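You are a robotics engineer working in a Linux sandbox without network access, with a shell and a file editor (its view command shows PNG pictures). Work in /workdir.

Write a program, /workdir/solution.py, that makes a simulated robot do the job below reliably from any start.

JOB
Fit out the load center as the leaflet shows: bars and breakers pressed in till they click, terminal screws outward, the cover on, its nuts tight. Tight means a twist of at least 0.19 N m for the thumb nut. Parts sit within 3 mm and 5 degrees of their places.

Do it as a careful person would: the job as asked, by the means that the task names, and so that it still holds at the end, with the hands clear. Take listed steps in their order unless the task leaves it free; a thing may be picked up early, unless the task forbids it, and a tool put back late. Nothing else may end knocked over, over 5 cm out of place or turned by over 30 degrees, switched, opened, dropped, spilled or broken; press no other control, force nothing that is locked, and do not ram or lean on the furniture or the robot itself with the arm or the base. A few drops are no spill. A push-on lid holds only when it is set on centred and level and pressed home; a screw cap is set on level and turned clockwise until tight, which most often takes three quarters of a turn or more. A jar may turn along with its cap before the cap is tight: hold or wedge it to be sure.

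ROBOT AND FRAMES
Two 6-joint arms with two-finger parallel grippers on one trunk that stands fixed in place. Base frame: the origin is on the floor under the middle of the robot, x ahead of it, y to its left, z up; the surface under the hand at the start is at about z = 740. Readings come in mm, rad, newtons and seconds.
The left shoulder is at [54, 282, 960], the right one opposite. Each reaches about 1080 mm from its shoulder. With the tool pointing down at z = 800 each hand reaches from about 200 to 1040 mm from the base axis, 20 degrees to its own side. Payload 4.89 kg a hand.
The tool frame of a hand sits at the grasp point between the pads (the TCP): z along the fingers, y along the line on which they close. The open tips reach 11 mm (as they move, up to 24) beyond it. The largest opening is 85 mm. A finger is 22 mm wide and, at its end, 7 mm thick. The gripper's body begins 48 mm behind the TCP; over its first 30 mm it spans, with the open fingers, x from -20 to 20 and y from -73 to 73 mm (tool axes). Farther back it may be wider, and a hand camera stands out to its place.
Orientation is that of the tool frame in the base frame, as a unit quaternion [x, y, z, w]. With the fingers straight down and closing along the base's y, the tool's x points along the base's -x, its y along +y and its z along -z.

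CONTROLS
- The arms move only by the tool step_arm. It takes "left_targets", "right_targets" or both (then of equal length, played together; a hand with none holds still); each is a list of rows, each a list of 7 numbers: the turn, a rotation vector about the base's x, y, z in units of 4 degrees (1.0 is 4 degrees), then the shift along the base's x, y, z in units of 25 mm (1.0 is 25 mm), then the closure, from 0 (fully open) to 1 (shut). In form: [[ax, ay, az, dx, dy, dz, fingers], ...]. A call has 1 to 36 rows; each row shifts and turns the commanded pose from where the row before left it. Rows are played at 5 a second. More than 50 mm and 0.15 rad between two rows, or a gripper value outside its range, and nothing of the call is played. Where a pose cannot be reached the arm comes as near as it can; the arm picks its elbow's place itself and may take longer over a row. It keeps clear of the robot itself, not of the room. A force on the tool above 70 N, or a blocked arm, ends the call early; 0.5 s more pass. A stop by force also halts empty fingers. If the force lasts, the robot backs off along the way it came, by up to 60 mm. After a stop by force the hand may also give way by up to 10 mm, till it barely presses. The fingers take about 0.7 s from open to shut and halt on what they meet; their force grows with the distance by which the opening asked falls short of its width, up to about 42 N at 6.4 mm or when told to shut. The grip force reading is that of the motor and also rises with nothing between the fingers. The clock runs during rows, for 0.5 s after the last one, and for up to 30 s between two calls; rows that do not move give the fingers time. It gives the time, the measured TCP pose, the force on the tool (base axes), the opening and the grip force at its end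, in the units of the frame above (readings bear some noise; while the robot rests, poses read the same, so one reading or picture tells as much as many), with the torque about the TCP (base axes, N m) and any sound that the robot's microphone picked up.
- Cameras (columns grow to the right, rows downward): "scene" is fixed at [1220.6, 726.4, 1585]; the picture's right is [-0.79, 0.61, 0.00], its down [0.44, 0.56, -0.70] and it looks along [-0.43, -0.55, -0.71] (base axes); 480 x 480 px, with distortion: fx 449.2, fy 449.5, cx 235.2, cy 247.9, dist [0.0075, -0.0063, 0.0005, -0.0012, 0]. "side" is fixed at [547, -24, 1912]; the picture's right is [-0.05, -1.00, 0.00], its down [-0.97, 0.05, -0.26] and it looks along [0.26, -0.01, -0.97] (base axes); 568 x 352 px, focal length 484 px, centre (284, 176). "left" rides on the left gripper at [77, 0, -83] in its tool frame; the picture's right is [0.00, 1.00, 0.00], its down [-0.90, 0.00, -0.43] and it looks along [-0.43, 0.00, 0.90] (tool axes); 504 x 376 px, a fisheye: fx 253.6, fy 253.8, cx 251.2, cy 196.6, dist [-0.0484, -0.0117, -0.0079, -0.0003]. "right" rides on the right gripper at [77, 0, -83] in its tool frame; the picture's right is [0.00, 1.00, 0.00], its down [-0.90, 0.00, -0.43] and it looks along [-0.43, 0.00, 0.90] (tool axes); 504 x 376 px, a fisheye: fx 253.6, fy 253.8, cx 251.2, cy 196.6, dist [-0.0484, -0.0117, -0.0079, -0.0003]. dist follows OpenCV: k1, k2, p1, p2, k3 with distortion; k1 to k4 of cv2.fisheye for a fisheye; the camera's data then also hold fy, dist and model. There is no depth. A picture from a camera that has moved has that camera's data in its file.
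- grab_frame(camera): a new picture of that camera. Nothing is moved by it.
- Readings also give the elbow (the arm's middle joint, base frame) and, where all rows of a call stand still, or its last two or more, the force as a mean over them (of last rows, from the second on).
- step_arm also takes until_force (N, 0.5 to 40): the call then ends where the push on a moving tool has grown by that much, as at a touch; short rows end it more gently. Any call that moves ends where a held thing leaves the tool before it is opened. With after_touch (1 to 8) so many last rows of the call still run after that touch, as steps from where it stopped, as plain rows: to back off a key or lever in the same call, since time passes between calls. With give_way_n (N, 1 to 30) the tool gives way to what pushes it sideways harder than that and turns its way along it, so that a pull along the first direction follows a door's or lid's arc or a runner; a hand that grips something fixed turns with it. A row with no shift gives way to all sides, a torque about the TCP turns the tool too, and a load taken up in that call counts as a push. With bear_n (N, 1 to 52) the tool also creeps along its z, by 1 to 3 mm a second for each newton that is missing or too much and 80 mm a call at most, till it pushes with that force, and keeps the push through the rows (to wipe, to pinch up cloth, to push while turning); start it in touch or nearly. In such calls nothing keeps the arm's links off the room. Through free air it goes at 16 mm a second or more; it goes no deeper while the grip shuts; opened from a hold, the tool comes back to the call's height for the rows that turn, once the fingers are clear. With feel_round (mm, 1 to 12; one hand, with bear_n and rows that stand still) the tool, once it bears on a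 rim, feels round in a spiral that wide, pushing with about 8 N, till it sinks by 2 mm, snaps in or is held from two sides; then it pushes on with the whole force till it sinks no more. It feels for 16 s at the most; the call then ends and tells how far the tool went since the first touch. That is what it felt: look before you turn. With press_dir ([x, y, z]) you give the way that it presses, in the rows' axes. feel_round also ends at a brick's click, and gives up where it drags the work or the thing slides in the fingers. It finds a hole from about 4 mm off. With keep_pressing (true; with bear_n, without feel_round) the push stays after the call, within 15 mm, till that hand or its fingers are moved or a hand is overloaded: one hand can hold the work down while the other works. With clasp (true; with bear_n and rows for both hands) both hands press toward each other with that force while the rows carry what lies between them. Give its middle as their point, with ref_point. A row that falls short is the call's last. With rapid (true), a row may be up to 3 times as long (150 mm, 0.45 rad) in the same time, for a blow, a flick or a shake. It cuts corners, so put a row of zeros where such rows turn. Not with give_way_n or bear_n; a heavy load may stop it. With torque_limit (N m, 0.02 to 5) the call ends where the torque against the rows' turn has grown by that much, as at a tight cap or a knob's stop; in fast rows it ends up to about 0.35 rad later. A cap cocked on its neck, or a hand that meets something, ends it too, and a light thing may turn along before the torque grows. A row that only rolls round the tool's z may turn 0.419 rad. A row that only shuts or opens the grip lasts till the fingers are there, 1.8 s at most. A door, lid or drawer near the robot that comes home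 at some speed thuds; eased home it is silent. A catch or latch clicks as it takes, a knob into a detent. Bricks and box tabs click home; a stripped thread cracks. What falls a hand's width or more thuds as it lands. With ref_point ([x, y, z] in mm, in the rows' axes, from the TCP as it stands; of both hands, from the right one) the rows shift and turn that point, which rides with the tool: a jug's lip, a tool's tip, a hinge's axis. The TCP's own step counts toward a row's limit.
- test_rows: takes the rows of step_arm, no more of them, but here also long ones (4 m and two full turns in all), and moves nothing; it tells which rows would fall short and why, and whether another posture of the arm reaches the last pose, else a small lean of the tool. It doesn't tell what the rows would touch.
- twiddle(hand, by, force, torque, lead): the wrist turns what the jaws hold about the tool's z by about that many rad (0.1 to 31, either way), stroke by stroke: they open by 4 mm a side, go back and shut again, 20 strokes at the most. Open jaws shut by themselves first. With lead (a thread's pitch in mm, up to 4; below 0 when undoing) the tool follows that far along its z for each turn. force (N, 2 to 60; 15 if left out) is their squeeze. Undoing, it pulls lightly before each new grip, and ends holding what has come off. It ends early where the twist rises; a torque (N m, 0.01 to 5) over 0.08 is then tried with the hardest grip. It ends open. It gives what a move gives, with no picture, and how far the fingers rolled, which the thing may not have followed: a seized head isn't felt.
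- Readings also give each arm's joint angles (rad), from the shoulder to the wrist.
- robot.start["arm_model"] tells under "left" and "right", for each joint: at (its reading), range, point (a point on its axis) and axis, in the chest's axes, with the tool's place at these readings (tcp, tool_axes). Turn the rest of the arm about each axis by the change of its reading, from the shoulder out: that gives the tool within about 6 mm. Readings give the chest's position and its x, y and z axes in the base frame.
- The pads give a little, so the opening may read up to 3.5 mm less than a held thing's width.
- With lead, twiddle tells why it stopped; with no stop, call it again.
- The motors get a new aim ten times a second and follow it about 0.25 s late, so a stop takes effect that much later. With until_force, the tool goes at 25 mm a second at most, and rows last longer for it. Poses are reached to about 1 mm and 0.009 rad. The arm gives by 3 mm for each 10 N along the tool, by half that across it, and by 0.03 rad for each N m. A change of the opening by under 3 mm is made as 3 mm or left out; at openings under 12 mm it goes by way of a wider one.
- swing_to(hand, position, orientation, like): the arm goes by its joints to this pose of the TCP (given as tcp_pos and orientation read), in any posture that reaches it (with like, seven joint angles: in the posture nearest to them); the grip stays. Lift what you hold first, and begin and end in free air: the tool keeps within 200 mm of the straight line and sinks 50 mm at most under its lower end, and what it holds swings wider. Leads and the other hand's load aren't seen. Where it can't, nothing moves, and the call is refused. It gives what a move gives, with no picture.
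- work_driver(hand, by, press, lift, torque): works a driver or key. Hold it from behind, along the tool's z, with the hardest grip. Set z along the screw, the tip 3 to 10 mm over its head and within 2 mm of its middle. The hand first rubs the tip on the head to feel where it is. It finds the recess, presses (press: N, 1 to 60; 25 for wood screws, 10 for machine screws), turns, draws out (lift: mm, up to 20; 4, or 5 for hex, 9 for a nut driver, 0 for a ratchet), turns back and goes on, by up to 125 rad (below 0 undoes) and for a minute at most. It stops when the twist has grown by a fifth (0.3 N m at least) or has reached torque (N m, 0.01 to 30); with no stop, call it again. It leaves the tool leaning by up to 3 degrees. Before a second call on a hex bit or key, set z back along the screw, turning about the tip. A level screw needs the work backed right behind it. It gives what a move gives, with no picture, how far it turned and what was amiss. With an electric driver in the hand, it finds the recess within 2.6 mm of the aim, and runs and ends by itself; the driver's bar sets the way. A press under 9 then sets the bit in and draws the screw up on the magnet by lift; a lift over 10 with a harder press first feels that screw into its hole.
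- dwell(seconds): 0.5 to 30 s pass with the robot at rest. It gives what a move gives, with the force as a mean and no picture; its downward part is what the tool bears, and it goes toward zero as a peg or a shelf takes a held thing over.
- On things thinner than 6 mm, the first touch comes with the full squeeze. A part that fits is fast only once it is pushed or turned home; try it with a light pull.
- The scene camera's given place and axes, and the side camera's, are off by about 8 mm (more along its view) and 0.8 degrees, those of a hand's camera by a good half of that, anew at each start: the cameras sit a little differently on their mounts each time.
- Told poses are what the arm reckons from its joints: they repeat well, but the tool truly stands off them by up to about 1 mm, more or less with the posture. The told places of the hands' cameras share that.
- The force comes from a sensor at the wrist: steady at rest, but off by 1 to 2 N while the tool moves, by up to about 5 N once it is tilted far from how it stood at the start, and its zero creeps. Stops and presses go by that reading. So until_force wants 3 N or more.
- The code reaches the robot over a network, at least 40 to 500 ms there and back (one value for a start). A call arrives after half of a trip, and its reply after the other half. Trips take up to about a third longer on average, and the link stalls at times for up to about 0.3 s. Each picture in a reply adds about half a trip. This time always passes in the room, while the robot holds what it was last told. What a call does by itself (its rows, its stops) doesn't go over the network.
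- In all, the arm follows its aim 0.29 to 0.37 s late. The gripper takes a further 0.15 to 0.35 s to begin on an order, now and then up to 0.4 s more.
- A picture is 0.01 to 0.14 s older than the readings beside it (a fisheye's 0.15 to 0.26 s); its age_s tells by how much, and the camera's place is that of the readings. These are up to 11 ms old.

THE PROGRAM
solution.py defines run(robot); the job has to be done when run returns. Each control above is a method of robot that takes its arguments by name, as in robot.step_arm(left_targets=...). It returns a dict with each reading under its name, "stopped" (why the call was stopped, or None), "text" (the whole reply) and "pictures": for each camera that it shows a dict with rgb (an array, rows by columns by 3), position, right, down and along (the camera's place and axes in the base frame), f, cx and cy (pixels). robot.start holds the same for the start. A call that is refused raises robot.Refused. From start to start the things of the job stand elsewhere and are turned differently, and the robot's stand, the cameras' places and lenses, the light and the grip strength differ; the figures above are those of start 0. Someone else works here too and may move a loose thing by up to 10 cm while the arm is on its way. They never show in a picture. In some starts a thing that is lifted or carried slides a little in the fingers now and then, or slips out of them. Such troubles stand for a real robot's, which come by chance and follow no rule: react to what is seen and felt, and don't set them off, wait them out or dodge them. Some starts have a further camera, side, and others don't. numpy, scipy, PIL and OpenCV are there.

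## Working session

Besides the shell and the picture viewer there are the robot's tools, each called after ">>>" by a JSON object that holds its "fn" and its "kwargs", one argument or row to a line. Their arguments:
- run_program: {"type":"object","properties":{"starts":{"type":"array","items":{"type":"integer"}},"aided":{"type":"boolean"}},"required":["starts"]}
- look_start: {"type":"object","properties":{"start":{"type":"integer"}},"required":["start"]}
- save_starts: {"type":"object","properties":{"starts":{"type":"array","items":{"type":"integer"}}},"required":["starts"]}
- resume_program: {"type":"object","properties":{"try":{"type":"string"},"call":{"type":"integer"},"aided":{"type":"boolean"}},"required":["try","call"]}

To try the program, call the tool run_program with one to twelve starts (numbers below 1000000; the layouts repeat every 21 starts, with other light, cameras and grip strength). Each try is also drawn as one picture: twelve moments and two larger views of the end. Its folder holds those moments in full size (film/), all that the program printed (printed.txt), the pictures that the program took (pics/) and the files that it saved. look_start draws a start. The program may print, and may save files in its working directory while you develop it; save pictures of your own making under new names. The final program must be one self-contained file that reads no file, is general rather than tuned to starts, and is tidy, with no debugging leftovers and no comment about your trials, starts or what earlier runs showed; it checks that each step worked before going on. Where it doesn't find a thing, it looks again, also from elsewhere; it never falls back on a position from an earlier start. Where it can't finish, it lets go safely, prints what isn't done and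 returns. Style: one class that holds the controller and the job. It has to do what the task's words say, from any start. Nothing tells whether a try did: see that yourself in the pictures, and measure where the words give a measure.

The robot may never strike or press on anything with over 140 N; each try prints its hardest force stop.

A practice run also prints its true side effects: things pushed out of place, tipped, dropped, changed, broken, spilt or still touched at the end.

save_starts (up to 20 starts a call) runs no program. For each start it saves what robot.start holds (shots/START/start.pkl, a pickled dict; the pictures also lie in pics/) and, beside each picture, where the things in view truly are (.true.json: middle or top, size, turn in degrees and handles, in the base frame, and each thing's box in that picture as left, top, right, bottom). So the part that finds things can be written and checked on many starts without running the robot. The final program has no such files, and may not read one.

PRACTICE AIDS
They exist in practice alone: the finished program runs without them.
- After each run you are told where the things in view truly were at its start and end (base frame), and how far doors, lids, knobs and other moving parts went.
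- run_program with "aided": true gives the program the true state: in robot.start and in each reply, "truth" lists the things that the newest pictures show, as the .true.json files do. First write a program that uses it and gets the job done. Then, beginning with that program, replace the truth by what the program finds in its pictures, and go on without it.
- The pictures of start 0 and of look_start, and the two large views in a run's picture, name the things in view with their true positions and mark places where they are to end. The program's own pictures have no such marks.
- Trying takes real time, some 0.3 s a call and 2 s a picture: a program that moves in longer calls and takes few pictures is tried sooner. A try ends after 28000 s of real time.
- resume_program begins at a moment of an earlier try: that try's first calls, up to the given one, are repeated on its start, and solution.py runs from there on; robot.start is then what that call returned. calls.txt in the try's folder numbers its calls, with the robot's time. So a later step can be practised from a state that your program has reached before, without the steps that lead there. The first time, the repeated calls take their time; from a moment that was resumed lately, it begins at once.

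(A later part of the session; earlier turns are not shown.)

```bash
cd /workdir && sed -n 1,450p src/b_job.py
```

```text
# ------------------------------------------------------------------------------- parts and grips

STANCES = [nudge(), nudge(rx=90), nudge(rx=-90), nudge(ry=90), nudge(ry=-90), nudge(rx=180)]
TURNS_TO_UPRIGHT = {'breaker': (0, 1, 1, 1, 1, 2), 'bar': (0, 2, 2, 1, 1, 2), 'nut': (0, 1, 1, 1, 1, 2), 'cover': (0,)}


def thing(shape, pose, quality=1., alike=1.):
    return SimpleNamespace(shape=shape, pose=pose, quality=quality, alike=alike)


def apart(part, point):
    return np.linalg.norm((centre(part) - point)[:2])


def within(part, point, margin=4.):
    return (np.abs(move(inv(part.pose), point) - part.shape.middle) < part.shape.half + margin).all()


def clash(one, other):
    """Whether two things would fill the same space; the cover leaves room for things on top of it."""
    return (one.shape is COVER) == (other.shape is COVER) and (within(one, centre(other)) or within(other, centre(one)))


def resting(shape, turn, spot):
    """The pose of a thing that rests, turned so, with its middle over a spot on the table."""
    offset = np.r_[turn[:2, :3] @ shape.middle, (shape.corners @ turn[2, :3]).min()]
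    return frame(spot - offset, turn[:3, :3])


def assess(views, shape, guess, leeway=6., free=(0, 1, 5)):
    """The thing near a guessed pose, with the quality of the match."""
    pose, matched = refine(views, shape, guess, leeway, free)
    alike, in_sight = np.mean([resemblance(view, shape, pose) for view in views], 0)
    return thing(shape, pose, matched * min(1, alike / .5) * min(1, in_sight / .7), alike)


def merit(part):
    return part.quality + part.alike / 2


def worth(part):
    return merit(part) + part.explains


def identify(view, shape, guess):
    """The upright thing near a guessed pose, whichever way round it stands."""
    starts = {'breaker': [nudge(rz=turn) for turn in (0, 90, 180, 270)], 'bar': [nudge(x) for x in (0, 6, -6, 12, -12)]}
    return max((assess([view], shape, guess @ start) for start in starts.get(shape.family, [nudge()])), key=merit)


def laid_flat(shape, pose, ground):
    """The pose in which a thing lies once it has settled on the side that is nearest to the table."""
    up = pose[2, :3]
    axis = np.sign(up) * (np.arange(3) == np.abs(up).argmax())
    turn = Rotation.align_vectors([up], [axis])[0].as_matrix()
    return resting(shape, pose[:3, :3] @ turn, np.r_[move(pose, shape.middle)[:2], ground])


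def identify_fallen(sights, shape, guesses, ground, floor):
    """The thing near the guessed poses, whichever way it lies: flat on the table, or on what the floor map holds."""
    views, props, middle = [view for view, _ in sights], widened(floor, 4), frame(shape.middle)

    def judged(pose, free=(0, 1, 5)):
        part = assess(views, shape, pose, 5, free)
        part.explains = agreement(sights, shape, part.pose[None, :3, :3], part.pose[None, :3, 3], 400, floor)[0]
        return part
    starts = {'breaker': [nudge(rz=180)], 'bar': [nudge(rx=roll) for roll in range(45, 360, 45)], 'nut': [nudge(rx=180)]}
    tipped = max((judged(pose, range(6)) for pose in guesses), key=worth)
    variants = [tipped.pose @ middle @ start @ inv(middle) for start in [nudge(), *starts.get(shape.family, [])]]
    tipped = max([tipped] + [judged(pose, range(6)) for pose in variants], key=worth)
    flat = max((judged(laid_flat(shape, pose, ground)) for pose in variants + guesses[:1]), key=worth)
    skin = move(tipped.pose, shape.skin.points)
    propped = (under(props, skin) > skin[:, 2] - 6).any()
    return tipped if worth(tipped) > worth(flat) + (.08 if propped else .35) else flat


@cache
def hull(opening):
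    """Points on the outside of the hand and its camera."""
    blocks = np.vstack([gripper(opening), block((64, 102), 15, (-112, -72), BLACK),
                        block((37, 64), 6, (-130, -100), BLACK), block((-56, -37), 18, (-122, -76), BLACK)])
    return np.vstack([surface(blocks, 5.).points, *map(corners, blocks)])


def relief(parts):
    """A map of how high the parts reach, with a cell for each mm; MAP_CORNER is where it begins."""
    heights = np.zeros(MAP_SIZE, np.float32)
    blocks = [move(part.pose, corners(row)) for part in parts for row in part.shape.blocks]
    for points in sorted(blocks, key=lambda points: points[:, 2].max()):
        cv2.fillConvexPoly(heights, cv2.convexHull(np.int32(np.round(points[:, :2] - MAP_CORNER))[:, ::-1].copy()), points[:, 2].max())
    return heights


def widened(heights, by):
    return cv2.dilate(heights, cv2.getStructuringElement(cv2.MORPH_ELLIPSE, (2 * by + 1, 2 * by + 1)))


def under(heights, points):
    cells = np.clip(np.round(points[..., :2] - MAP_CORNER).astype(int), 0, np.array(MAP_SIZE) - 1)
    return heights[cells[..., 0], cells[..., 1]]


def lean_of(tool):
    return np.degrees(np.arccos(np.clip(-tool[2, 2], -1, 1)))


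def grip(point, turn, width, gap, reach, pitch=0, ahead=0, spare=2.5, final=False, roll=0):
    """A way to take a thing: the pads close along its y, turned by turn, with their tips reach beyond a point.

    The hand leans by pitch about the closing line and may stay higher by spare. With roll, the pads tip
    the upright thing over its edge by that much as they close. With a final grip it may be fitted.
    """
    tool = frame(point) @ turn @ nudge(ry=180 - pitch) @ frame((ahead, 0, reach - tip(width)))
    rolled = np.eye(4)
    if roll:
        rise = point[2] * np.cos(np.radians(roll)) + width / 2 * abs(np.sin(np.radians(roll)))
        rolled = turn @ nudge(z=rise, rx=roll) @ frame((0, 0, -point[2])) @ inv(turn)
    return SimpleNamespace(tool=tool, rolled=rolled, roll=roll, width=width, opening=min(width + 2 * gap, OPEN), spare=spare,
                           final=final, cost=abs(roll) + abs(ahead) / 2 - gap)


def grips(shape):
    sides, ends, faces = ([nudge(rx=rx, rz=rz) for rx, rz in turns] for turns in
                          (((0, 0), (0, 180)), ((0, 90), (0, -90)), ((90, 0), (-90, 0))))
    around = range(-180, 180, 5)
    if shape.family == 'breaker':
        return ([grip((0, 0, 49), turn, 44, 6, 3.2 - abs(pitch) / 5, pitch, final=True)
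                 for turn in ends for pitch in range(-15, 16, 5)] +
                [grip((0, 0, 30), turn, 2 * shape.half[1], gap, -4, pitch, ahead, 5, abs(pitch) < 26 and not ahead)
                 for turn in sides for pitch in around for gap in (3, 5.5) for ahead in (0, 8, -8, 16, -16, 26, -26)] +
                [grip((0, 0, 26), turn, 76, 4.5, 4, pitch, ahead, 6) for turn in ends for pitch in around for ahead in (0, 8, -8)] +
                [grip((side * x, 0, width / 2), turn, width, gap, 4, -side * pitch, 0, 7)
                 for turn in faces for gap in (3, 5.5) for pitch in range(0, 181, 10)
                 for shoulder in [23.5 + np.abs(along(pitch)) @ (11, 4)]
                 for side, x, width in ((-1, 12, 57), (-1, shoulder, 45), (1, shoulder, 45.5))])
    if shape.family == 'bar':
        return ([grip((0, 0, 12), turn, 12, 8, 3.4, pitch, final=True, roll=roll)
                 for turn in sides for pitch in range(-30, 31, 5) for roll in range(-35, 36, 5)] +
                [grip((x, 0, 10.5), turn, width, gap, 3.4, pitch, 0, spare)
                 for turns, width, spare in ((sides, 12, 4), (faces, 20.5, 7)) for turn in turns
                 for pitch in around for gap in (3, 6.5) for x in (0, 24.6, -24.6, 40, -40)])
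    if shape.family == 'nut':
        return [grip((0, 0, 9), nudge(rz=turn), 26, gap, 5, pitch, ahead, 4, not pitch and not ahead)
                for turn in range(0, 360, 15) for pitch in around[::2] for gap in (4, 8) for ahead in (0, 7, -7)]
    return [grip((0, 0, 31), turn, 11.5, 10, 17.5, spare=5, final=True) for turn in ends]


def stances(shape, hold, width):
    """The ways in which a hand can put down a thing that it holds at a pose, best first.

    Each has a cost, the thing's stance, and the little that it sinks where the fingers meet the table first.
    """
    ways = []
    for stance, turns in zip(STANCES, TURNS_TO_UPRIGHT[shape.family]):
        tool = resting(shape, stance, 0) @ inv(hold)
        if lean_of(tool) < MOST_LEAN and abs(tool[2, 1]) < .3 and move(tool, (102, 0, -72))[2] > 6:
            sink = max(0, .5 - tool[2, 3] - (hull(round(width)) @ tool[2, :3]).min())
            ways += [(100 * turns + lean_of(tool) ** 2 / 80 + 3 * sink, stance, sink)] * bool(sink < 5)
    return sorted(ways, key=lambda way: way[0])


# -------------------------------------------------------------------------------------- the job

def seat(shape, x, y, z, yaw=0, bias=(0, 0)):
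    """A place in the box; bias is the side on which there is more room for the thing going in."""
    return SimpleNamespace(shape=shape, pose=nudge(x, y, z, rz=yaw), bias=np.array(bias, float))


def breaker_row(side, shapes):
    seats, edge = [], 3 * PITCH
    for shape in shapes:
        width = 2 * shape.half[1] + 1.2
        seats.append(seat(shape, side * 41, edge - width / 2, 14, 90 - side * 90, (side * .6, -.3 if seats else 0)))
        edge -= width
    return seats


LEAFLET = [seat(NEUTRAL, 0, -106, 31), seat(GROUND, 0, -142.3, 31), seat(MAIN, 0, 122.1, 14),
           *breaker_row(1, [DOUBLE, B20, B15, TANDEM, B20]), *breaker_row(-1, [B20, B15, DOUBLE, TANDEM, B15]),
           seat(COVER, 0, 0, RIM),
           *[seat(NUT, x, y, RIM + 2.6) for x, y in STUDS]]
SIDES = {'left': 1, 'right': -1}
OPEN = 85.
PLATE = 13.4
TABLE = 740.
MAP_CORNER, MAP_SIZE = (300, -750), (1000, 1500)
BALL = surface(np.array([block(1, 1, 1, GREY)], float), .4).points
BALL = BALL / np.linalg.norm(BALL, axis=1, keepdims=True)
MOST_LEAN = 62
GOOD = .72           # the quality from which a match in a picture is believed
CLICK_FORCE = 55
NUT_TORQUE = .28


class Fitter:
    """Moves the arms, keeps track of the loose parts, and fits them in the order of the leaflet."""

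    def __init__(self, robot):
        self.robot = robot
        self.reading = robot.start
        self.offset = dict.fromkeys(SIDES, 0.)      # makes both arms agree on where the box is
        self.aim = {hand: self.tool(hand) for hand in SIDES}
        self.jaws = dict.fromkeys(SIDES, OPEN)
        self.camera, self.grips = {}, {}
        self.box, self.box_views, self.ground = None, [], TABLE
        self.loose, self.phantoms, self.memories, self.misses = [], [], [], []
        self.held, self.inside, self.clicked, self.jams = None, None, False, 0
        self.todo = list(LEAFLET)

    # ------------------------------------------------------------------------------------ arms

    def tool(self, hand):
        return frame(np.add(self.reading[hand + '_tcp_pos'], self.offset[hand]),
                     Rotation.from_quat(self.reading[hand + '_orientation']).as_matrix())

    def force(self, hand):
        return np.array(self.reading[hand + '_contact_force'], float)

    def take_reading(self, reply):
        self.reading = reply
        heard = ' '.join(line for line in reply['text'].splitlines() if line.startswith('heard'))
        self.clicked |= 'snap' in heard or 'click' in heard
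        if self.held:
            self.held.lost |= 'left the tool' in (reply['stopped'] or '')

    def posture(self, hand, pose):
        """How the arm stands for a pose of the tool: its stretch, its bearing, the last joint and the wrist's housings."""
        side, fingers = SIDES[hand], pose[:3, 2]
        shoulder = np.add(self.robot.start['chest position'], [60, 420 * side, 0])
        wrist = pose[:3, 3] - 242 * fingers
        heading = bearing(wrist - shoulder) + side * np.degrees(np.arcsin(134 / max(np.hypot(*(wrist - shoulder)[:2]), 134)))
        across = np.r_[along(heading + 90), 0]
        ahead = np.cross(fingers, across) / np.linalg.norm(np.cross(fingers, across))
        housings = np.array([wrist, wrist - 100 * ahead, wrist - 100 * ahead + side * 134 * across])
        return SimpleNamespace(stretch=np.linalg.norm(housings[2] - shoulder), heading=heading, housings=housings,
                               roll=bearing(pose[:3, 0] @ np.c_[-ahead, np.cross(fingers, ahead)]))

    def reaches(self, hand, *poses):
        postures = [self.posture(hand, pose) for pose in poses]
        return all(250 < posture.stretch < 814 and abs(posture.roll) < 166 for posture in postures)

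    def nearer_hand(self, point):
        return min(SIDES, key=lambda hand: self.posture(hand, tool_pose(point)).stretch)

    def outside(self, hand, pose, opening):
        """Points on the outside of the hand and the wrist at a pose of the tool."""
        return np.vstack([move(pose, hull(round(opening))), *[middle + 60 * BALL for middle in self.posture(hand, pose).housings]])

    def way(self, hand, start, goal, pace):
        """The poses of the rows that lead from start to goal without winding up the wrist."""
        ends = []
        for pose in (start, goal):
            (yaw, lean), posture = tool_angles(pose), self.posture(hand, pose)
            unwound = posture.heading + posture.roll
            ends.append(np.r_[pose[:3, 3], unwound + wrap(yaw - unwound), lean])
        count = int(max(np.linalg.norm((ends[1] - ends[0])[:3]) / pace, np.linalg.norm((ends[1] - ends[0])[3:]) / 6.5)) + 1
        return [tool_pose(point[:3], point[3], point[4:]) for point in np.linspace(*ends, count + 1)[1:]]

    def go(self, hand, *goals, pace=45., touch=None):
        """Move through the goals at pace mm a row, or till a touch of that force. True if it got there."""
        poses = [self.aim[hand]]
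        for goal in goals:
            poses += self.way(hand, poses[-1], goal, pace)
        rows = [[*unnudge(pose @ inv(last))[3:] / 4, *(pose - last)[:3, 3] / 25, 1 - self.jaws[hand] / OPEN]
                for last, pose in zip(poses, poses[1:])]
        guard = {'until_force': touch} if touch else {}
        for first in range(0, len(rows), 36):
            self.take_reading(self.robot.step_arm(**{hand + '_targets': np.array(rows[first:first + 36]).tolist()}, **guard))
            if self.reading['stopped'] or 'out of reach' in self.reading['text']:
                self.aim[hand] = self.tool(hand)
                if "on the row's line" in (self.reading['stopped'] or ''):
                    line, rest = (poses[-1] - poses[-2])[:3, 3], (poses[-1] - self.aim[hand])[:3, 3]
                    self.aim[hand] = frame(-line * (line @ rest) / (line @ line + 1e-9)) @ poses[-1]
                return False
        self.aim[hand] = poses[-1]
        return True

    def settle(self, hand, goal):
        """In free air, come to rest at the goal, making up for any drift of the commanded pose."""
        for _ in range(4):
            self.go(hand, goal)
            miss = unnudge(inv(goal) @ self.tool(hand))
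            if np.linalg.norm(miss[:3]) < 1.2 and np.abs(miss[3:]).max() < .7:
                break
            self.go(hand, goal)
            if np.linalg.norm((goal - self.tool(hand))[:3, 3]) > 1.2 or np.abs(miss[3:]).max() > .7:
                self.aim[hand] = self.tool(hand)

    def set_jaws(self, hand, opening):
        self.jaws[hand] = opening
        self.go(hand, self.aim[hand])

    def skyline(self):
        """The height at which things pass over all that stands on the table."""
        return 14 + max([TABLE + 79] + [move(part.pose, part.shape.corners)[:, 2].max() for part in self.others()])

    def over(self, hand, *poses):
        """The least height of the tool at which the hand clears the skyline in all these poses.

        A held thing is carried no higher than it takes to clear what stands below.
        """
        poses = [at_height(pose, 0) for pose in poses]
        points = np.vstack([self.outside(hand, pose, min(self.jaws[hand], 44)) for pose in poses])
        if not (self.held and self.held.hand == hand):
            return self.skyline() - points[:, 2].min()
        points = np.vstack([points, *(move(pose @ self.held.pose, self.held.shape.skin.points) for pose in poses)])
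        tops = under(widened(relief(self.others()), 18), points)
        return (np.maximum(tops, self.ground + 10) + 14 - points[:, 2]).max()

    def above(self, hand, pose):
        """The pose from which to come down to this one, the way the pads run."""
        up = np.eye(3)[2] - pose[2, 1] * pose[:3, 1]
        return frame(up / up[2] * max(0, self.over(hand, pose) - pose[2, 3])) @ pose

    def travel(self, hand, goal):
        """Up, across over everything on the table, and to the goal; the other hand makes room first."""
        for other in SIDES:
            if other != hand and np.linalg.norm((self.aim[other] - self.rest(other))[:3, 3]) > 30:
                self.cross(other, self.rest(other))
        return self.cross(hand, goal)

    def cross(self, hand, goal):
        height = self.over(hand, self.aim[hand], *self.way(hand, self.aim[hand], goal, 20))
        way = [at_height(pose, max(pose[2, 3], height)) for pose in (self.aim[hand], goal)]
        if not self.held:
            return self.go(hand, *way, goal)
        self.go(hand, *way, pace=30)
        return self.holds() and self.go(hand, goal, pace=5, touch=7)

    @staticmethod
    def rest(hand):
        return tool_pose((500, 520 * SIDES[hand], TABLE + 230))

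    # ---------------------------------------------------------------------------------- seeing

    def look(self, hand):
        picture = self.robot.grab_frame(camera=hand)['pictures'][hand]
        u, _, vt = np.linalg.svd(np.array([picture['right'], picture['down'], picture['along']], float).T)
        view = SimpleNamespace(raw=picture['rgb'], rgb=balance(picture['rgb']), f=np.array([picture['f'], picture['fy']]),
                               c=np.array([picture['cx'], picture['cy']]), k=np.array(picture['dist']), hand=hand,
                               tool=frame(self.tool(hand)[:3, 3], u @ vt @ MOUNT[:3, :3].T))
        view.pose = view.tool @ self.camera.get(hand, MOUNT)
        view.free = free_pixels(view, self.camera.get(hand), self.reading[hand + '_opening'])
        view.behind = np.tile(np.float32([*TAN, 1e4]), (*view.free.shape, 1))
        return view

    def look_from(self, hand, pose):
        self.travel(hand, pose)
        self.go(hand, pose)
        return self.look(hand)

    def vantage(self, hand, point, yaw, height):
        """The least leaning pose, at a height and within reach, in which the fingers aim at a point; or None."""
        heading = self.posture(hand, tool_pose(point)).heading
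        for lean in range(0, 41, 8):
            pose = tool_pose(point, yaw, lean * along(heading))
            pose = pose @ frame((0, 0, (height - point[2]) / pose[2, 2]))
            if self.reaches(hand, pose):
                return pose
        return None

    def calibrate(self, hand):
        """Find how the camera sits on the hand, from the fingers and the box, and where the box stands."""
        for spot in ((470, 0), (400, 0), (470, 80 * SIDES[hand])):
            self.camera.pop(hand, None)
            fingers = []
            for opening in (43., OPEN):
                self.jaws[hand] = opening
                fingers.append((self.look_from(hand, tool_pose((*spot, TABLE + 140))), gripper(self.reading[hand + '_opening'])))
            offset, matched = fit_edges(fingers, lambda v: [inv(MOUNT @ nudge(*v))] * 2, np.zeros(6),
                                        (6, 6, 6, .3, .3, .3), (30, 20, 12, 6, 3, 2), 1.5)
            self.camera[hand] = MOUNT @ nudge(*offset)
            if matched < GOOD:
                continue
            view = self.look_from(hand, tool_pose((spot[0] + 290, spot[1], TABLE + 250)))
            guesses = [refine([view], BOX, guess, 10) for _, guess in search(view, BOX, TABLE, view.tool[:3, 3], 300)[:3]]
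            pose, matched = max(guesses, key=lambda guess: guess[1], default=(None, 0))
            if matched < .6:
                continue
            views = [view] + [self.look_from(hand, tool_pose(pose[:3, 3] + [-10, 0, 160], yaw)) for yaw in (120, 60, -120, -60, 0)]
            pose = at_height(pose, self.feel_height(hand, move(pose, (-52, 0, PLATE))) - PLATE)

            def poses_of(v):
                camera = MOUNT @ nudge(*v[:6])
                return [inv(camera)] * 2 + [inv(each.tool @ camera) @ pose @ nudge(*v[6:9], rz=v[9]) for each in views]
            values, matched = fit_edges(fingers + [(each, BOX.blocks) for each in views], poses_of, np.r_[offset, 0, 0, 0, 0],
                                        (6, 6, 6, .5, .5, .5, 10, 10, .02, 3), (6, 4, 3, 2, 2))
            if matched > .6:
                self.camera[hand] = MOUNT @ nudge(*values[:6])
                pose = pose @ nudge(*values[6:9], rz=values[9])
                self.box = self.box or thing(BOX, pose)
                self.ground = self.box.pose[2, 3]
                self.offset[hand] = (self.box.pose - pose)[:3, 3]
                self.aim[hand] = frame(self.offset[hand]) @ self.aim[hand]
                self.box_views += [altered(each, pose=frame(self.offset[hand]) @ each.tool @ self.camera[hand]) for each in views]
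                return True
        return False

    def feel_height(self, hand, point, yaw=0, opening=20., press=0):
        """The height of the surface near a point, by a touch with the fingertips; with press, they then push on it."""
        self.jaws[hand] = opening
        tool = tool_pose(point + [0, 0, tip(opening)], yaw)
        self.travel(hand, raised(tool, 25))
        unloaded = self.force(hand)
        self.go(hand, raised(tool, -20), pace=2, touch=3)
        self.go(hand, raised(self.aim[hand], -1.5))
        height = self.tool(hand)[2, 3] - tip(self.reading[hand + '_opening'])
        if press:
            self.push(hand, unloaded, press, self.tool(hand)[2, 3] - 5)
        self.go(hand, raised(tool, 25))
        return height

    def fitted(self):
        """The box and what is in it so far."""
        done = LEAFLET[:len(LEAFLET) - len(self.todo)]
        return [self.box] + [thing(place.shape, self.box.pose @ place.pose) for place in done] if self.box else []

    def others(self, *parts):
        """All that stands on the table but these parts."""
        return [other for other in self.loose if all(other is not part for part in parts)] + self.fitted()

    def wanted(self):
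        return list({place.shape.name: place.shape for place in self.todo}.values())

    def spot(self, view, middle, radius):
        """The upright loose parts that the view shows on the table round a point."""
        found = []
        for shape in self.wanted():
            plain = without_glare(view, shape)
            guesses = [guess for _, guess in search(plain, shape, self.ground, middle, radius)
                       if not within(self.box, guess[:3, 3])][:6]
            guesses += [at_height(part.pose, self.ground) for part in self.loose
                        if part.shape is shape and part.pose[2, 2] > .999 and apart(part, middle) < 30]
            found += [identify(plain, shape, guess) for guess in guesses]
        return [part for part in found if part.quality > GOOD and on_table(centre(part)) and not within(self.box, centre(part), 8)
                and not any(phantom.shape is part.shape and apart(phantom, centre(part)) < 8 and part.quality < phantom.quality + .08
                            for phantom in self.phantoms)]

    def note(self, found):
        """Take the best of the things found in place of what was thought to stand there."""
        kept = []
        for part in sorted(found, key=merit, reverse=True):
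            if not any(clash(other, part) for other in kept):
                kept.append(part)
        covers = [part for part in kept + self.loose if part.shape is COVER]
        kept = [part for part in kept if part.shape is COVER or not any(within(cover, centre(part), 0) for cover in covers)]
        self.loose = kept + [old for old in self.loose if not any(clash(new, old) for new in kept)]
        return kept
```

```bash
cd /workdir && sed -n 451,890p src/b_job.py
```

```text
    def forget(self, *parts):
        self.loose = [other for other in self.loose if all(other is not part for part in parts)]

    def lacks(self, shape):
        return sum(part.shape is shape for part in self.loose) < sum(place.shape is shape for place in self.todo)

    def survey(self, shift=0):
        """Look over the whole table afresh; shift picks other places to look from."""
        views = []
        for hand, side in SIDES.items():
            self.cross(hand, self.above(hand, self.aim[hand]))
            self.jaws[hand] = OPEN
            for x, y, lean in ((610, 110, 0), (650, 400, 0), (800, 270, 0), (840, 490, 0), (1010, 400, 20), (990, 170, 25)):
                views.append(self.look_from(hand, tool_pose((x - abs(shift), side * (y + shift), TABLE + 230), 0, (lean, 0))))
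        self.loose = []
        self.note([part for view in views for part in self.spot(view, view.pose[:3, 3] + [60, 0, 0], 240)])
        for shape in self.wanted():
            for part in self.hunt(shape, views, (780, 0), 700, 8)[:3] + [self.box] if self.lacks(shape) else []:
                if self.lacks(shape):
                    self.examine(shape, centre(part))
        if not self.memories and not any(map(self.lacks, self.wanted())):
            self.memories = [with_backdrop(view, self.others(), self.ground) for view in views + self.box_views]

    def against_known(self, view, part):
        """The view as it serves to find a part among all the others."""
        return with_backdrop(view, self.others(part), self.ground, self.memories)

    def hunt(self, shape, views, middle, radius, count):
        """Up to count things of a shape, however they lie, that would explain what the known ones don't; best first."""
        sights = [(view, evidence(view, shape)) for view in (self.against_known(view, thing(shape, None)) for view in views)]
        floor, found = cv2.erode(relief(self.others()), np.ones((3, 3), np.uint8)), []
        for clue, paint in clues(sights, shape, np.r_[middle[:2], self.ground], radius)[:count]:
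            nearest = sorted(sights, key=lambda sight: -sight[0].pose[:3, 2] @ (clue - sight[0].pose[:3, 3])
                             / np.sum((clue - sight[0].pose[:3, 3]) ** 2))[:4]
            if not any(within(part, clue, 10) and part.quality > GOOD + .15 for part in found):
                guesses = rummage(nearest, shape, clue, paint, self.ground, floor)
                found.append(identify_fallen(nearest, shape, guesses, self.ground, floor))
        found = sorted([part for part in found if part.explains > .02 and part.quality > .15], key=worth, reverse=True)
        return [part for k, part in enumerate(found) if not any(clash(part, better) for better in found[:k])]

    def look_round(self, point, turns):
        """Views of a point from several sides, by the hand that is nearer to it."""
        point = np.r_[point[:2], self.ground + 20]
        hand = self.nearer_hand(point)
        heading = self.posture(hand, tool_pose(point)).heading
        poses = [self.vantage(hand, point, heading + turn, self.skyline() + 60) for turn in turns]
        self.cross(hand, self.above(hand, self.aim[hand]))
        self.jaws[hand] = OPEN
        return [self.look_from(hand, pose) for pose in poses if pose is not None]

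    def examine(self, shape, point):
        """Look from all sides for a thing near a point, however it lies, and note the things round it. Returns it or None."""
        self.loose = [part for part in self.loose if part.shape is not shape or apart(part, point) > 20]
        for count, turns in enumerate(((120, 0, -120), (-150, -50, 50, 150), (90, -30, -150))):
            views = self.look_round(point, turns)
            if len(views) < 2:
                return None
            self.note([part for view in views for part in self.spot(view, point, 160) if part.shape is not shape])
            part = next(iter(self.hunt(shape, views, point, 220, 4)), None)
            if part and apart(part, point) > 70:
                point = centre(part)
            elif count or part and part.quality > GOOD + .08:
                break
        if part is None or part.quality < GOOD - .15:
            return None
        self.forget(*[other for other in self.loose if clash(part, other)])
        self.loose.append(part)
        return part

    # -------------------------------------------------------------------------------- planning

    def seat_pose(self, hand, place, hold, width):
        """The tool's pose for fitting a thing held so, with room to let go of it; or None."""
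        turns = range(0, 360, 15 if place.shape is NUT else 360 // place.shape.symmetry)
        tools = [self.box.pose @ place.pose @ nudge(rz=turn) @ inv(hold) for turn in turns]
        for tool in sorted(tools, key=lambda tool: abs(self.posture(hand, tool).roll)):
            if self.reaches(hand, tool, raised(tool, 90 - place.pose[2, 3])):
                points = self.outside(hand, tool, width + 6)
                if (points[:, 2] > under(self.inside, points)).all():
                    return tool
        return None

    def ways_to_take(self, shape):
        """The grips for a shape, each with the cost of putting it down from there."""
        if shape.name not in self.grips:
            ways = [(way, stances(shape, inv(way.tool), way.width)) for way in grips(shape)]
            self.grips[shape.name] = [(way, downs[0][0]) for way, downs in ways if downs]
        return self.grips[shape.name]

    def plan(self, part, place, limit=1e3, without=()):
        """The best hand and grip for a part: one that can fit it, else one that can stand it up or bring it nearer.

        Each further grip that the part will need adds 100 to the cost, which has to stay under the limit.
        """
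        upright, options = part.pose[2, 2] > .9986, []
        for way, onward in self.ways_to_take(part.shape):
            tool = part.pose @ way.rolled @ way.tool
            if -tool[2, 2] > np.cos(np.radians(MOST_LEAN)) and abs(tool[2, 1]) < .75 and (upright or not way.roll):
                final = way.final and upright and place is not None
                options.append((way.cost + lean_of(tool) ** 2 / 80 + onward + 100 * (not final), way, tool, final))
        heights = relief(self.others(part, *without))
        maps = {penalty: widened(heights, margin) for penalty, margin in ((0, 8), (15, 5), (25, 3), (35, 2), (150, 1))}
        rise, best = self.skyline() - TABLE, None
        for least, way, tool, final in sorted(options, key=lambda option: option[0]):
            for hand in SIDES:
                if least > limit or not self.reaches(hand, tool, raised(tool, rise)):
                    continue
                points, posture = self.outside(hand, tool, way.opening), self.posture(hand, tool)
                lifts = {penalty: max(0, (np.maximum(under(tops, points), self.ground) + 1.5 - points[:, 2]).max())
                         for penalty, tops in maps.items()}
                risk, lift = min((penalty + 3 * lift + 1e3 * (lift > way.spare), lift) for penalty, lift in lifts.items())
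                hold = inv(raised(tool, lift)) @ part.pose @ way.rolled
                direct = final and lift < 2.5 and self.seat_pose(hand, place, hold, way.width) is not None
                risk += 60 * sum(np.abs(unnudge(inv(miss) @ tool)).max() < 14 for miss in self.misses)
                cost = least + risk + 100 * (final and not direct) + abs(posture.roll) / 20 + posture.stretch / 100
                if cost < limit:
                    best = SimpleNamespace(part=part, place=place, hand=hand, grip=way, tool=raised(tool, lift),
                                           hold=hold, direct=direct, cost=cost)
                    limit = cost
        return best

    def due(self, place):
        """The parts to deal with next: those that have fallen into the box or onto it, else those that suit the place."""
        return ([part for part in self.loose if under(self.inside, centre(part))] or
                [part for part in self.loose if part.shape is place.shape])

    def choose(self, place):
        """The best plan for one of the parts that are due; if all are hemmed in, one to move a neighbour."""
        parts = self.due(place)
        plans = [plan for part in parts if (plan := self.plan(part, place if part.shape is place.shape else None))]
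        for part in parts * (not plans):
            near = sorted(self.loose, key=lambda other: apart(other, centre(part)) - other.shape.half.max())[:6]
            near = [other for other in near if other is not part]
            count = next((count for count in range(1, len(near) + 1) if self.plan(part, None, without=near[:count])), 0)
            plans += [plan for other in near[:count][::-1] if (plan := self.plan(other, None))][:1]
        return min(plans, key=lambda plan: plan.cost - 100 * min(plan.part.quality, .85), default=None)

    def plan_drag(self, part):
        """The hand, and the tool's first and last pose, for dragging a part by its top toward open space; or None."""
        heights, skin = relief(self.others(part)), move(part.pose, part.shape.skin.points)
        tops, crowding = widened(heights, 3), cv2.GaussianBlur(np.maximum(heights, self.ground), (0, 0), 20)
        top = skin[np.linalg.norm(skin[:, :2] - centre(part)[:2], axis=1) < 9, 2].max()
        ways = []
        for shift in np.insert(30 * along(np.arange(0, 360, 30)).T, 2, 0, 1):
            blocked = np.mean([under(heights, skin + share * shift) > skin[:, 2] + 2 for share in (.3, .6, 1)])
            cost = 300 * blocked + under(crowding, skin + shift).mean()
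            cost += 20 * sum(np.linalg.norm(miss[:3, 3] - centre(part) - shift) < 20 for miss in self.misses)
            for share, lean, toward, yaw in product((0, .3), (0, 15, 30), range(0, 360, 45), range(-180, 180, 30)):
                tool = tool_pose(np.r_[centre(part)[:2], top] + share * shift, yaw, lean * along(toward)) @ frame((0, 0, -tip(0)))
                ways += [(cost + lean / 4 + 10 * share + abs(yaw) / 100, tool, shift)] * (lean > 0 or toward == 0)
        for (_, tool, shift), hand in product(sorted(ways, key=lambda way: way[0]), SIDES):
            poses = tool, frame(shift) @ tool
            if self.reaches(hand, *poses, raised(tool, 90)):
                points = np.vstack([self.outside(hand, pose, 0) for pose in poses])
                if (points[:, 2] > under(tops, points)).all():
                    return hand, *poses
        return None

    def free_spots(self, stance, sink):
        """Poses of the held thing and of the tool for putting it down in a stance: near, and with room round it."""
        held, heights = self.held, relief(self.others())
        cells = np.moveaxis(np.indices(MAP_SIZE), 0, -1) + MAP_CORNER
        tops, free = widened(heights, 8), cv2.distanceTransform(np.uint8((heights == 0) & on_table(cells)), cv2.DIST_L2, 3)
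        goal = tool_pose(move(self.box.pose, (*held.place.pose[:2, 3], 110)) if held.place else centre(self.box))
        hands = [hand for hand in SIDES if self.reaches(hand, goal)] or list(SIDES)
        spots = np.array([move(self.box.pose, (x, y, 0)) for x in range(-310, 150, 40) for y in range(-480, 481, 40)])
        stretch = np.array([min(self.posture(hand, tool_pose(spot + [0, 0, 130])).stretch for hand in hands) for spot in spots])
        room, most = (held.shape.half[0] + 70, 790) if stance[2, 2] > .9 else (130, 660)
        costs = np.linalg.norm(spots - self.aim[held.hand][:3, 3], axis=1) / 6 + np.maximum(stretch - most, 0) * 3
        costs -= np.minimum(under(free, spots), room)
        ways = []
        for k in np.argsort(costs)[:60]:
            for pose in (resting(held.shape, nudge(rz=turn) @ stance, spots[k]) for turn in range(0, 360, 30)):
                tool = raised(pose @ inv(held.pose), sink)
                ways.append((costs[k] + abs(self.posture(held.hand, tool).roll) / 8, pose, tool))
        for _, pose, tool in sorted(ways, key=lambda way: way[0]):
            if self.reaches(held.hand, tool, raised(tool, 95)) and under(free, move(pose, held.shape.skin.points)).min() > 20:
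                points = self.outside(held.hand, tool, held.grip.opening)
                if (points[:, 2] > under(tops, points) + 6).all():
                    yield pose, tool

    def free_spot(self):
        """The tool's pose for putting the held thing down as upright as can be, where its next grip is easy."""
        held, fallback = self.held, []
        for cost, stance, sink in stances(held.shape, held.pose, held.grip.width):
            for pose, tool in islice(self.free_spots(stance, sink), 30):
                if not held.place or self.plan(thing(held.shape, pose), held.place, cost // 100 * 100 + 85):
                    return tool
                fallback.append(tool)
        return (fallback + [held.origin])[0]

    # -------------------------------------------------------------------------------- handling

    def holds(self):
        """Whether the fingers still stand on something."""
        hand = self.held.hand
        return not self.held.lost and self.reading[hand + '_opening'] > self.jaws[hand] + 1.5

    def holds_well(self):
        """Whether the fingers still stand as far apart as when they took the thing."""
        return self.holds() and abs(self.reading[self.held.hand + '_opening'] - self.held.width) < 2.5

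    def check(self, plan):
        """Look closely at the part of a plan. Returns it as it lies now, or None if it isn't there."""
        hand, part = plan.hand, plan.part
        self.jaws[hand] = plan.grip.opening
        pose = self.above(hand, plan.tool)
        if lean_of(pose) > 25:
            better = self.vantage(hand, centre(part), tool_angles(pose)[0], self.skyline() + 40)
            pose = pose if better is None else better
        view = self.look_from(hand, pose)
        if part.pose[2, 2] > .999 and part.pose[2, 3] < self.ground + 1:
            found = [new for new in self.note(self.spot(view, centre(part), 130)) if new.shape is part.shape]
        else:
            found = [new for new in [assess([self.against_known(view, part)], part.shape, part.pose)] if new.quality > GOOD - .08]
            self.loose += found
        self.forget(part)
        return next((new for new in found if apart(new, centre(part)) < 20), None)

    def pick(self, plan):
        """Look closely at the part, take it and lift it. True if it was in the hand."""
        for _ in range(3):
            last = plan
            part = self.check(plan) or self.examine(plan.part.shape, centre(plan.part))
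            if part is None:
                self.phantoms.append(last.part)
            plan = part and self.plan(part, last.place)
            if plan is None:
                return False
            if plan.hand == last.hand and apart(part, centre(last.part)) < 10:
                break
        hand, way = plan.hand, plan.grip
        self.jaws[hand] = way.opening
        start = self.above(hand, plan.tool)
        self.travel(hand, start)
        self.settle(hand, start)
        if self.go(hand, plan.tool, pace=5, touch=6) or self.tool(hand)[2, 3] < plan.tool[2, 3] + 2:
            self.set_jaws(hand, max(0, way.width - 8))
            width, lag = self.reading[hand + '_opening'], (inv(self.tool(hand)) @ plan.tool)[:3, 3] * [1, 0, 1]
            if abs(width - way.width) < 4:
                self.held = SimpleNamespace(hand=hand, shape=part.shape, grip=way, place=plan.place, direct=plan.direct,
                                            origin=plan.tool, pose=frame(lag) @ plan.hold, width=width, lost=False)
                self.forget(part)
                self.go(hand, at_height(self.aim[hand], self.over(hand, self.aim[hand])), pace=12)
                return True
            self.set_jaws(hand, way.opening)
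        self.go(hand, start, pace=15)
        self.phantoms.append(part)
        self.misses.append(plan.tool)
        self.examine(part.shape, centre(part))
        return False

    def drag(self, place):
        """Shift a fallen part that no grip suits, with the shut fingertips, and look at it again. True if there was one."""
        for part in self.due(place):
            plan = (part.shape is NUT or part.pose[2, 2] < .99) and self.plan_drag(part)
            if plan:
                hand, first, last = plan
                self.cross(hand, self.above(hand, self.aim[hand]))
                self.jaws[hand] = 0.
                self.travel(hand, self.above(hand, first))
                if not self.go(hand, raised(first, -12), pace=4, touch=4):
                    self.go(hand, raised(self.aim[hand], -1.5))
                    self.go(hand, frame((last - first)[:3, 3]) @ self.aim[hand], pace=3, touch=14)
                self.go(hand, self.above(hand, self.aim[hand]), pace=10)
                self.misses.append(frame(centre(part) + (last - first)[:3, 3]))
                self.examine(part.shape, centre(part))
                return True
        return False

    def let_go(self, gap=OPEN):
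        """Ease off the push, open the fingers by no more than gap a side, and rise."""
        hand, opening = self.held.hand, min(self.held.grip.opening, self.held.grip.width + 2 * gap)
        self.held = None
        self.go(hand, at_height(self.aim[hand], max(self.aim[hand][2, 3], self.tool(hand)[2, 3] - 1)))
        self.set_jaws(hand, opening)
        self.go(hand, self.above(hand, self.aim[hand]), pace=15)

    def set_down(self):
        """Put the held thing down on a free spot. True if it was still in the hand."""
        held, hand = self.held, self.held.hand
        sag = 0 if self.holds_well() else 30
        held.pose = frame((0, 0, sag)) @ held.pose
        tool = self.free_spot()
        self.travel(hand, self.above(hand, tool))
        if self.holds() and self.go(hand, raised(tool, 12), pace=5, touch=6):
            self.go(hand, raised(tool, -10 - sag), pace=1.5, touch=3)
        if not self.holds():
            return False
        self.loose.append(thing(held.shape, laid_flat(held.shape, self.tool(hand) @ held.pose, self.ground)))
        self.phantoms = [phantom for phantom in self.phantoms if apart(phantom, centre(self.loose[-1])) > 30]
        self.let_go()
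        return True

    def recover(self):
        """Look for a thing that has slipped out of the fingers, first under the hand."""
        shape, point = self.held.shape, move(self.tool(self.held.hand) @ self.held.pose, self.held.shape.middle)
        self.let_go()
        if self.examine(shape, point) is None:
            self.survey()

    def lower(self, place, slack, play, force):
        """Set the held thing on its place, each time a little shifted, by up to play, till it sinks to within slack.

        Returns the tool's pose with the thing home, or None if it doesn't go in.
        """
        held, hand = self.held, self.held.hand
        nominal = self.seat_pose(hand, place, held.pose, held.grip.width)
        if nominal is None or not self.travel(hand, self.above(hand, nominal)):
            return None
        height, self.clicked = self.aim[hand][2, 3], False
        for shift in [ring * play / 2 * along(angle) for ring, step in ((0, 360), (1, 60), (2, 36)) for angle in range(0, 360, step)]:
            tool = frame(self.box.pose[:3, :3] @ [*(place.bias + shift), 0]) @ nominal
            if self.holds_well():
                self.settle(hand, at_height(tool, height))
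            held.weight = self.force(hand)
            if self.holds_well() and (height < tool[2, 3] + 24 or self.go(hand, raised(tool, 20), pace=4, touch=5)):
                self.go(hand, raised(tool, -6), pace=2, touch=4)
            if self.holds_well():
                self.push(hand, held.weight, force, tool[2, 3] + slack)
            if self.clicked or self.holds_well() and self.tool(hand)[2, 3] < tool[2, 3] + slack:
                return tool
            if not self.holds_well():
                break
            height = self.tool(hand)[2, 3] + 5
            self.go(hand, at_height(self.aim[hand], height))
        return None

    def push(self, hand, unloaded, force, floor):
        """Push down step by step, giving way to the sides, till a click, that force or the floor height."""
        for _ in range(20):
            felt = self.force(hand) - unloaded
            aside = np.where(np.abs(felt[:2]) > 2, np.clip(felt[:2] * .15, -1, 1), 0)
            if (self.clicked or felt[2] > force or self.tool(hand)[2, 3] < floor
                    or not self.go(hand, frame((*aside, -3)) @ self.aim[hand])):
                break

    def click_in(self, place):
        """Press the held thing in. If it doesn't click in a second grip either, let go and press on its top."""
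        held, tool = self.held, self.lower(place, 8, 2.4, 16)
        if tool is None:
            return False
        self.push(held.hand, held.weight, CLICK_FORCE, tool[2, 3] - 3)
        self.jams += not self.clicked
        if not self.clicked and self.jams < 2:
            return False
        self.let_go(3)
        top = move(self.box.pose @ place.pose, (-14, 0, 2 * place.shape.half[2]))
        if not self.clicked:
            self.feel_height(self.nearer_hand(top), top, 90, 0., CLICK_FORCE)
        if self.clicked:
            return True
        self.examine(place.shape, top)
        return False

    def put_cover_on(self, place):
        """Lay the cover over the studs, and feel at two corners that it lies on the rim."""
        held, tool = self.held, self.lower(place, 8, 2, 8)
        if tool is None:
            return False
        self.push(held.hand, held.weight, 8, tool[2, 3] - 6)
        laid = thing(COVER, self.box.pose @ place.pose)
        self.loose.append(laid)
        self.let_go(3)
        points = move(laid.pose, [(60, 130, 2.6), (-60, -130, 2.6)])
        if all(self.feel_height(self.nearer_hand(point), point) < point[2] + 2.5 for point in points):
            self.forget(laid)
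            return True
        self.examine(COVER, centre(laid))
        return False

    def twist(self, hand):
        """Turn a nut on, stroke by stroke. True once it has taken the torque."""
        for _ in range(5):
            self.take_reading(self.robot.twiddle(hand=hand, by=31, force=15, torque=NUT_TORQUE, lead=1.))
            self.aim[hand], self.jaws[hand] = self.tool(hand), self.reading[hand + '_opening']
            if self.reading['stopped']:
                break
        return 'rose to the torque' in (self.reading['stopped'] or '')

    def screw_on(self, place):
        """Set the nut on its stud, run it down till it is tight, and feel that it sits on the cover."""
        hand, tool = self.held.hand, self.lower(place, 13, 1.8, 6)
        if tool is None:
            return False
        self.go(hand, raised(tool, -2), pace=2, touch=3)
        self.held, top = None, move(self.box.pose @ place.pose, 2 * NUT.middle)
        for _ in range(3):
            tight = self.twist(hand)
            self.go(hand, raised(self.aim[hand], 30), pace=10)
            excess = self.feel_height(hand, top) - top[2]
            if tight and abs(excess) < 2.5:
                return True
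            self.set_jaws(hand, 36.)
            self.go(hand, at_height(tool, self.aim[hand][2, 3]))
            if not (-2.5 < excess < 14 and self.go(hand, raised(tool, excess), pace=4, touch=6)):
                break
        self.examine(NUT, top)
        return False

    def fit(self, place):
        """Fetch a part for the place and fit it. True once it is fast."""
        method = {'cover': self.put_cover_on, 'nut': self.screw_on}.get(place.shape.family, self.click_in)
        shifts, self.inside, self.misses, self.jams = [0, 50, -50], widened(relief(self.fitted()), 2), [], 0
        for _ in range(16):
            plan = self.choose(place)
            if plan is None:
                if self.drag(place):
                    continue
                if not shifts:
                    return False
                self.survey(shifts.pop(0))
            elif self.pick(plan):
                if self.holds_well() and self.held.direct and method(place):
                    return True
                if self.held and not (self.holds() and self.set_down()):
                    self.recover()
        return False

    def run(self):
        try:
            if all(self.calibrate(hand) for hand in SIDES):
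                while self.todo and self.fit(self.todo[0]):
                    self.todo.pop(0)
        except self.robot.Refused as refusal:
            print('A call was refused:', refusal)
        if self.held and not self.set_down():
            self.let_go()
        for hand in SIDES:
            self.cross(hand, self.rest(hand))
        if self.todo:
            print('Not fitted:', ', '.join(place.shape.name for place in self.todo))


def run(robot):
    Fitter(robot).run()
```

```bash
cd /workdir && cat src/c_dev.py; cat tmp/e_more.py; cat tmp/e_res.py; cat lg.sh ca.sh; ls runs
```

```text
# ---- development hooks
import time as _time, traceback as _tb, pickle as _pk
np.set_printoptions(precision=1, suppress=True, linewidth=250)
_log = open('log.txt', 'w'); _depth = [0]; _views = []; _hunts = []; _calls = [0]; _t0 = _time.time()
def log(*a): print(' ' * _depth[0] + ' '.join(str(x) for x in a), file=_log, flush=True)
def _fmt(x):
    if isinstance(x, np.ndarray) and x.shape == (4, 4): return str(np.r_[x[:3, 3], tool_angles(x)[0], tool_angles(x)[1]]) if x[2, 2] < 0 else str(np.r_[x[:3, 3], bearing(x[:2, 0])])
    if isinstance(x, SimpleNamespace):
        if hasattr(x, 'blocks'): return x.name
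        if hasattr(x, 'direct'): return '<%s %s direct=%s cost=%.0f w=%.0f roll=%d %s>' % (x.hand, _fmt(x.part), x.direct, x.cost, x.grip.width, x.grip.roll, _fmt(x.tool))
        if hasattr(x, 'shape'): return '<%s %s%s q=%.2f>' % (x.shape.name, np.r_[centre(x), bearing(x.pose[:2, 0])], '' if x.pose[2, 2] > .9999 else ' up%s' % x.pose[2, :3].round(2).tolist(), getattr(x, 'quality', 0)) + ('a%.2f e%.2f' % (x.alike, x.explains) if hasattr(x, 'explains') else '')
        return '<>'
    if isinstance(x, list): return '[' + ' '.join(_fmt(y) for y in x) + ']'
    return str(x)
def _wrap(name, args=True):
    f = getattr(Fitter, name)
    def g(self, *a, **k):
        log(name, 't%.0f' % self.reading['time_s'], 'call', _calls[0], *([_fmt(x) for x in a] if args else [])); _depth[0] += 1
        if name == 'hunt': _hunts.append(dict(shape=a[0].name, views=[v.index for v in a[1]], args=a[2:], call=_calls[0], done=len(LEAFLET) - len(self.todo), loose=[(p.shape.name, p.pose, p.quality, p.alike) for p in self.loose])); log('hunt#', len(_hunts) - 1, _hunts[-1]['views'])
        r = f(self, *a, **k); _depth[0] -= 1
        if name == 'examine' and r: log('   truth', [(t['name'], t['centre'], t['yaw'], t['tilt']) for t in (getattr(self, '_tr', None) or []) if np.linalg.norm(t['centre'] - centre(r)) < 25])
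        if r is not None: log('=>', name, _fmt(r))
        if name == 'measure_hold': log('   seen', self.held.shape.name, self.held.seen[0], '%.2f' % self.held.seen[1], self._truth(self.held))
        if name == 'calibrate' and r: log('   cam', unnudge(inv(MOUNT) @ self.camera[a[0]]).round(2).tolist(), 'box', unnudge(self.box.pose).round(2).tolist(), self.offset[a[0]])
        if name == 'survey': [log('   ', _fmt(p)) for p in self.loose]
        return r
    setattr(Fitter, name, g)
for _n in 'feel_height calibrate survey pick check examine hunt choose free_spot let_go set_down recover fit screw_on click_in put_cover_on'.split() + globals().get('DEV_MORE', []):
    if hasattr(Fitter, _n): _wrap(_n, _n not in ('hunt', 'choose', 'pick', 'check', 'click_in', 'screw_on', 'put_cover_on'))
def _truth(self, held):
    T = self.tool(held.hand); c = move(T @ held.pose, held.shape.middle)
    L = [t for t in (getattr(self, '_tr', None) or []) if np.linalg.norm(t['centre'] - c) < 25]
    return [('true-assumed', (np.array(t['centre']) - c) @ T[:3, :3], 'yaw', float(round(wrap((t['yaw'] + 90 - bearing((T @ held.pose)[:2, 0])) * 2) / 2, 1)), 'tilt', t['tilt']) for t in L]
Fitter._truth = _truth
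class _Spy:
    def __init__(s, robot): s.r = robot; s.start = robot.start; s.Refused = robot.Refused; s.f = None
    def __getattr__(s, n):
        def g(**k):
            if _time.time() - _t0 > globals().get('DEV_CAP', 2700): raise TimeoutError('cap')
            cut = globals().get('DEV_CUT', lambda *a: False)(s.f, n, k)
            r = getattr(s.r, n)(**k); _calls[0] += 1
            if cut: r['stopped'] = 'TEST DROP: the held thing left the tool'
            tr = r.get('truth')
            if tr: s.f._tr = tr['things'] if isinstance(tr, dict) else tr
            if n == 'grab_frame': return r
            h = k.get('hand') or ('left' if 'left_targets' in k else 'right')
            T = frame(np.add(r[h + '_tcp_pos'], s.f.offset[h]), Rotation.from_quat(r[h + '_orientation']).as_matrix())
            extra = [l[:260] for l in r['text'].split('\n') if not l.startswith(('left_', 'right_', 'chest', 'time_s', 'left joints', 'right joints', 'truth', 'stopped'))]
            st = r['stopped'] or ''
            log('.', _calls[0], n[:4], h[0], 'n%d' % len(k.get(h + '_targets', [])), 'u%s' % k.get('until_force', ''), _fmt(T), 'F', np.array(r[h + '_contact_force']), 'op', r[h + '_opening'], 'TOUCH' if 'as much as was asked' in st else st[:330], *extra)
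            return r
        return g
_look = Fitter.look
def look(self, hand):
    v = _look(self, hand); _views.append(dict(call=_calls[0], hand=hand, raw=v.raw, f=v.f, c=v.c, k=v.k, tool=v.tool, pose=v.pose, w=self.reading[hand + '_opening'],
        held=None if self.held is None else (self.held.shape.name, self.held.pose, self.held.grip.width), truth=getattr(self, '_tr', None)))
    v.index = len(_views) - 1; log('. %d look %d' % (_calls[0], len(_views) - 1)); return v
Fitter.look = look
def resume(f, name, done):
    D = _pk.load(open('/workdir/runs/%s/views.pkl' % name, 'rb')); f.camera = D['camera']
    if 'offset' in D: f.box = thing(BOX, D['box']); f.offset = D['offset']
    else: f.box = thing(BOX, D['box']['left']); f.offset['right'] = (D['box']['left'] - D['box']['right'])[:3, 3]
    f.ground = f.box.pose[2, 3]; f.aim = {h: f.tool(h) for h in SIDES}; f.todo = f.todo[done:]
    f.jaws = {h: f.reading[h + '_opening'] for h in SIDES}
def run(robot):
    spy = _Spy(robot); f = spy.f = Fitter(spy); t0 = _time.time()
    try: globals().get('DEV_RUN', Fitter.run)(f)
    except Exception: print(_tb.format_exc()[-900:]); log(_tb.format_exc())
    _pk.dump(dict(views=_views, hunts=_hunts, camera=f.camera, box=f.box.pose, offset=f.offset), open('views.pkl', 'wb'))
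    print('left', len(f.todo), 'pics', len(_views), 'cpu %.0f real %.0f' % (_time.process_time(), _time.time() - t0))
DEV_MORE=['drag','twist']

def DEV_RUN(f):
    resume(f, '012_start4', 0)
    f.survey()
    log('RESULT', f.fit(f.todo[0]))
#!/bin/bash
grep -v '^ *\. ' runs/$1/log.txt | grep -v 'check t\|pick t\|choose t\|let_go\|free_spot t\|hunt t\|=> check <\|=> pick True\|^     <\|=> fit\|twist t\|calibrate\|cam \[' | cut -c1-${2:-170}
#!/bin/bash
grep '^ *\. ' runs/$1/log.txt | awk -v a=$2 -v b=$3 '$2>=a && $2<=b' | cut -c1-${4:-170}
002_start0
003_start0
004_start0
005_start0
006_start0
007_start0
008_start1
008_start10
008_start2
008_start3
008_start4
008_start5
008_start6
008_start7
008_start8
008_start9
009_start1
010_start1
011_start1
011_start2
012_start2
012_start3
012_start4
012_start5
013_start4
014_start1
015_start4
016_start1
016_start7
017_start2
017_start3
018_start3
019_start3
020_start4
020_start5
```

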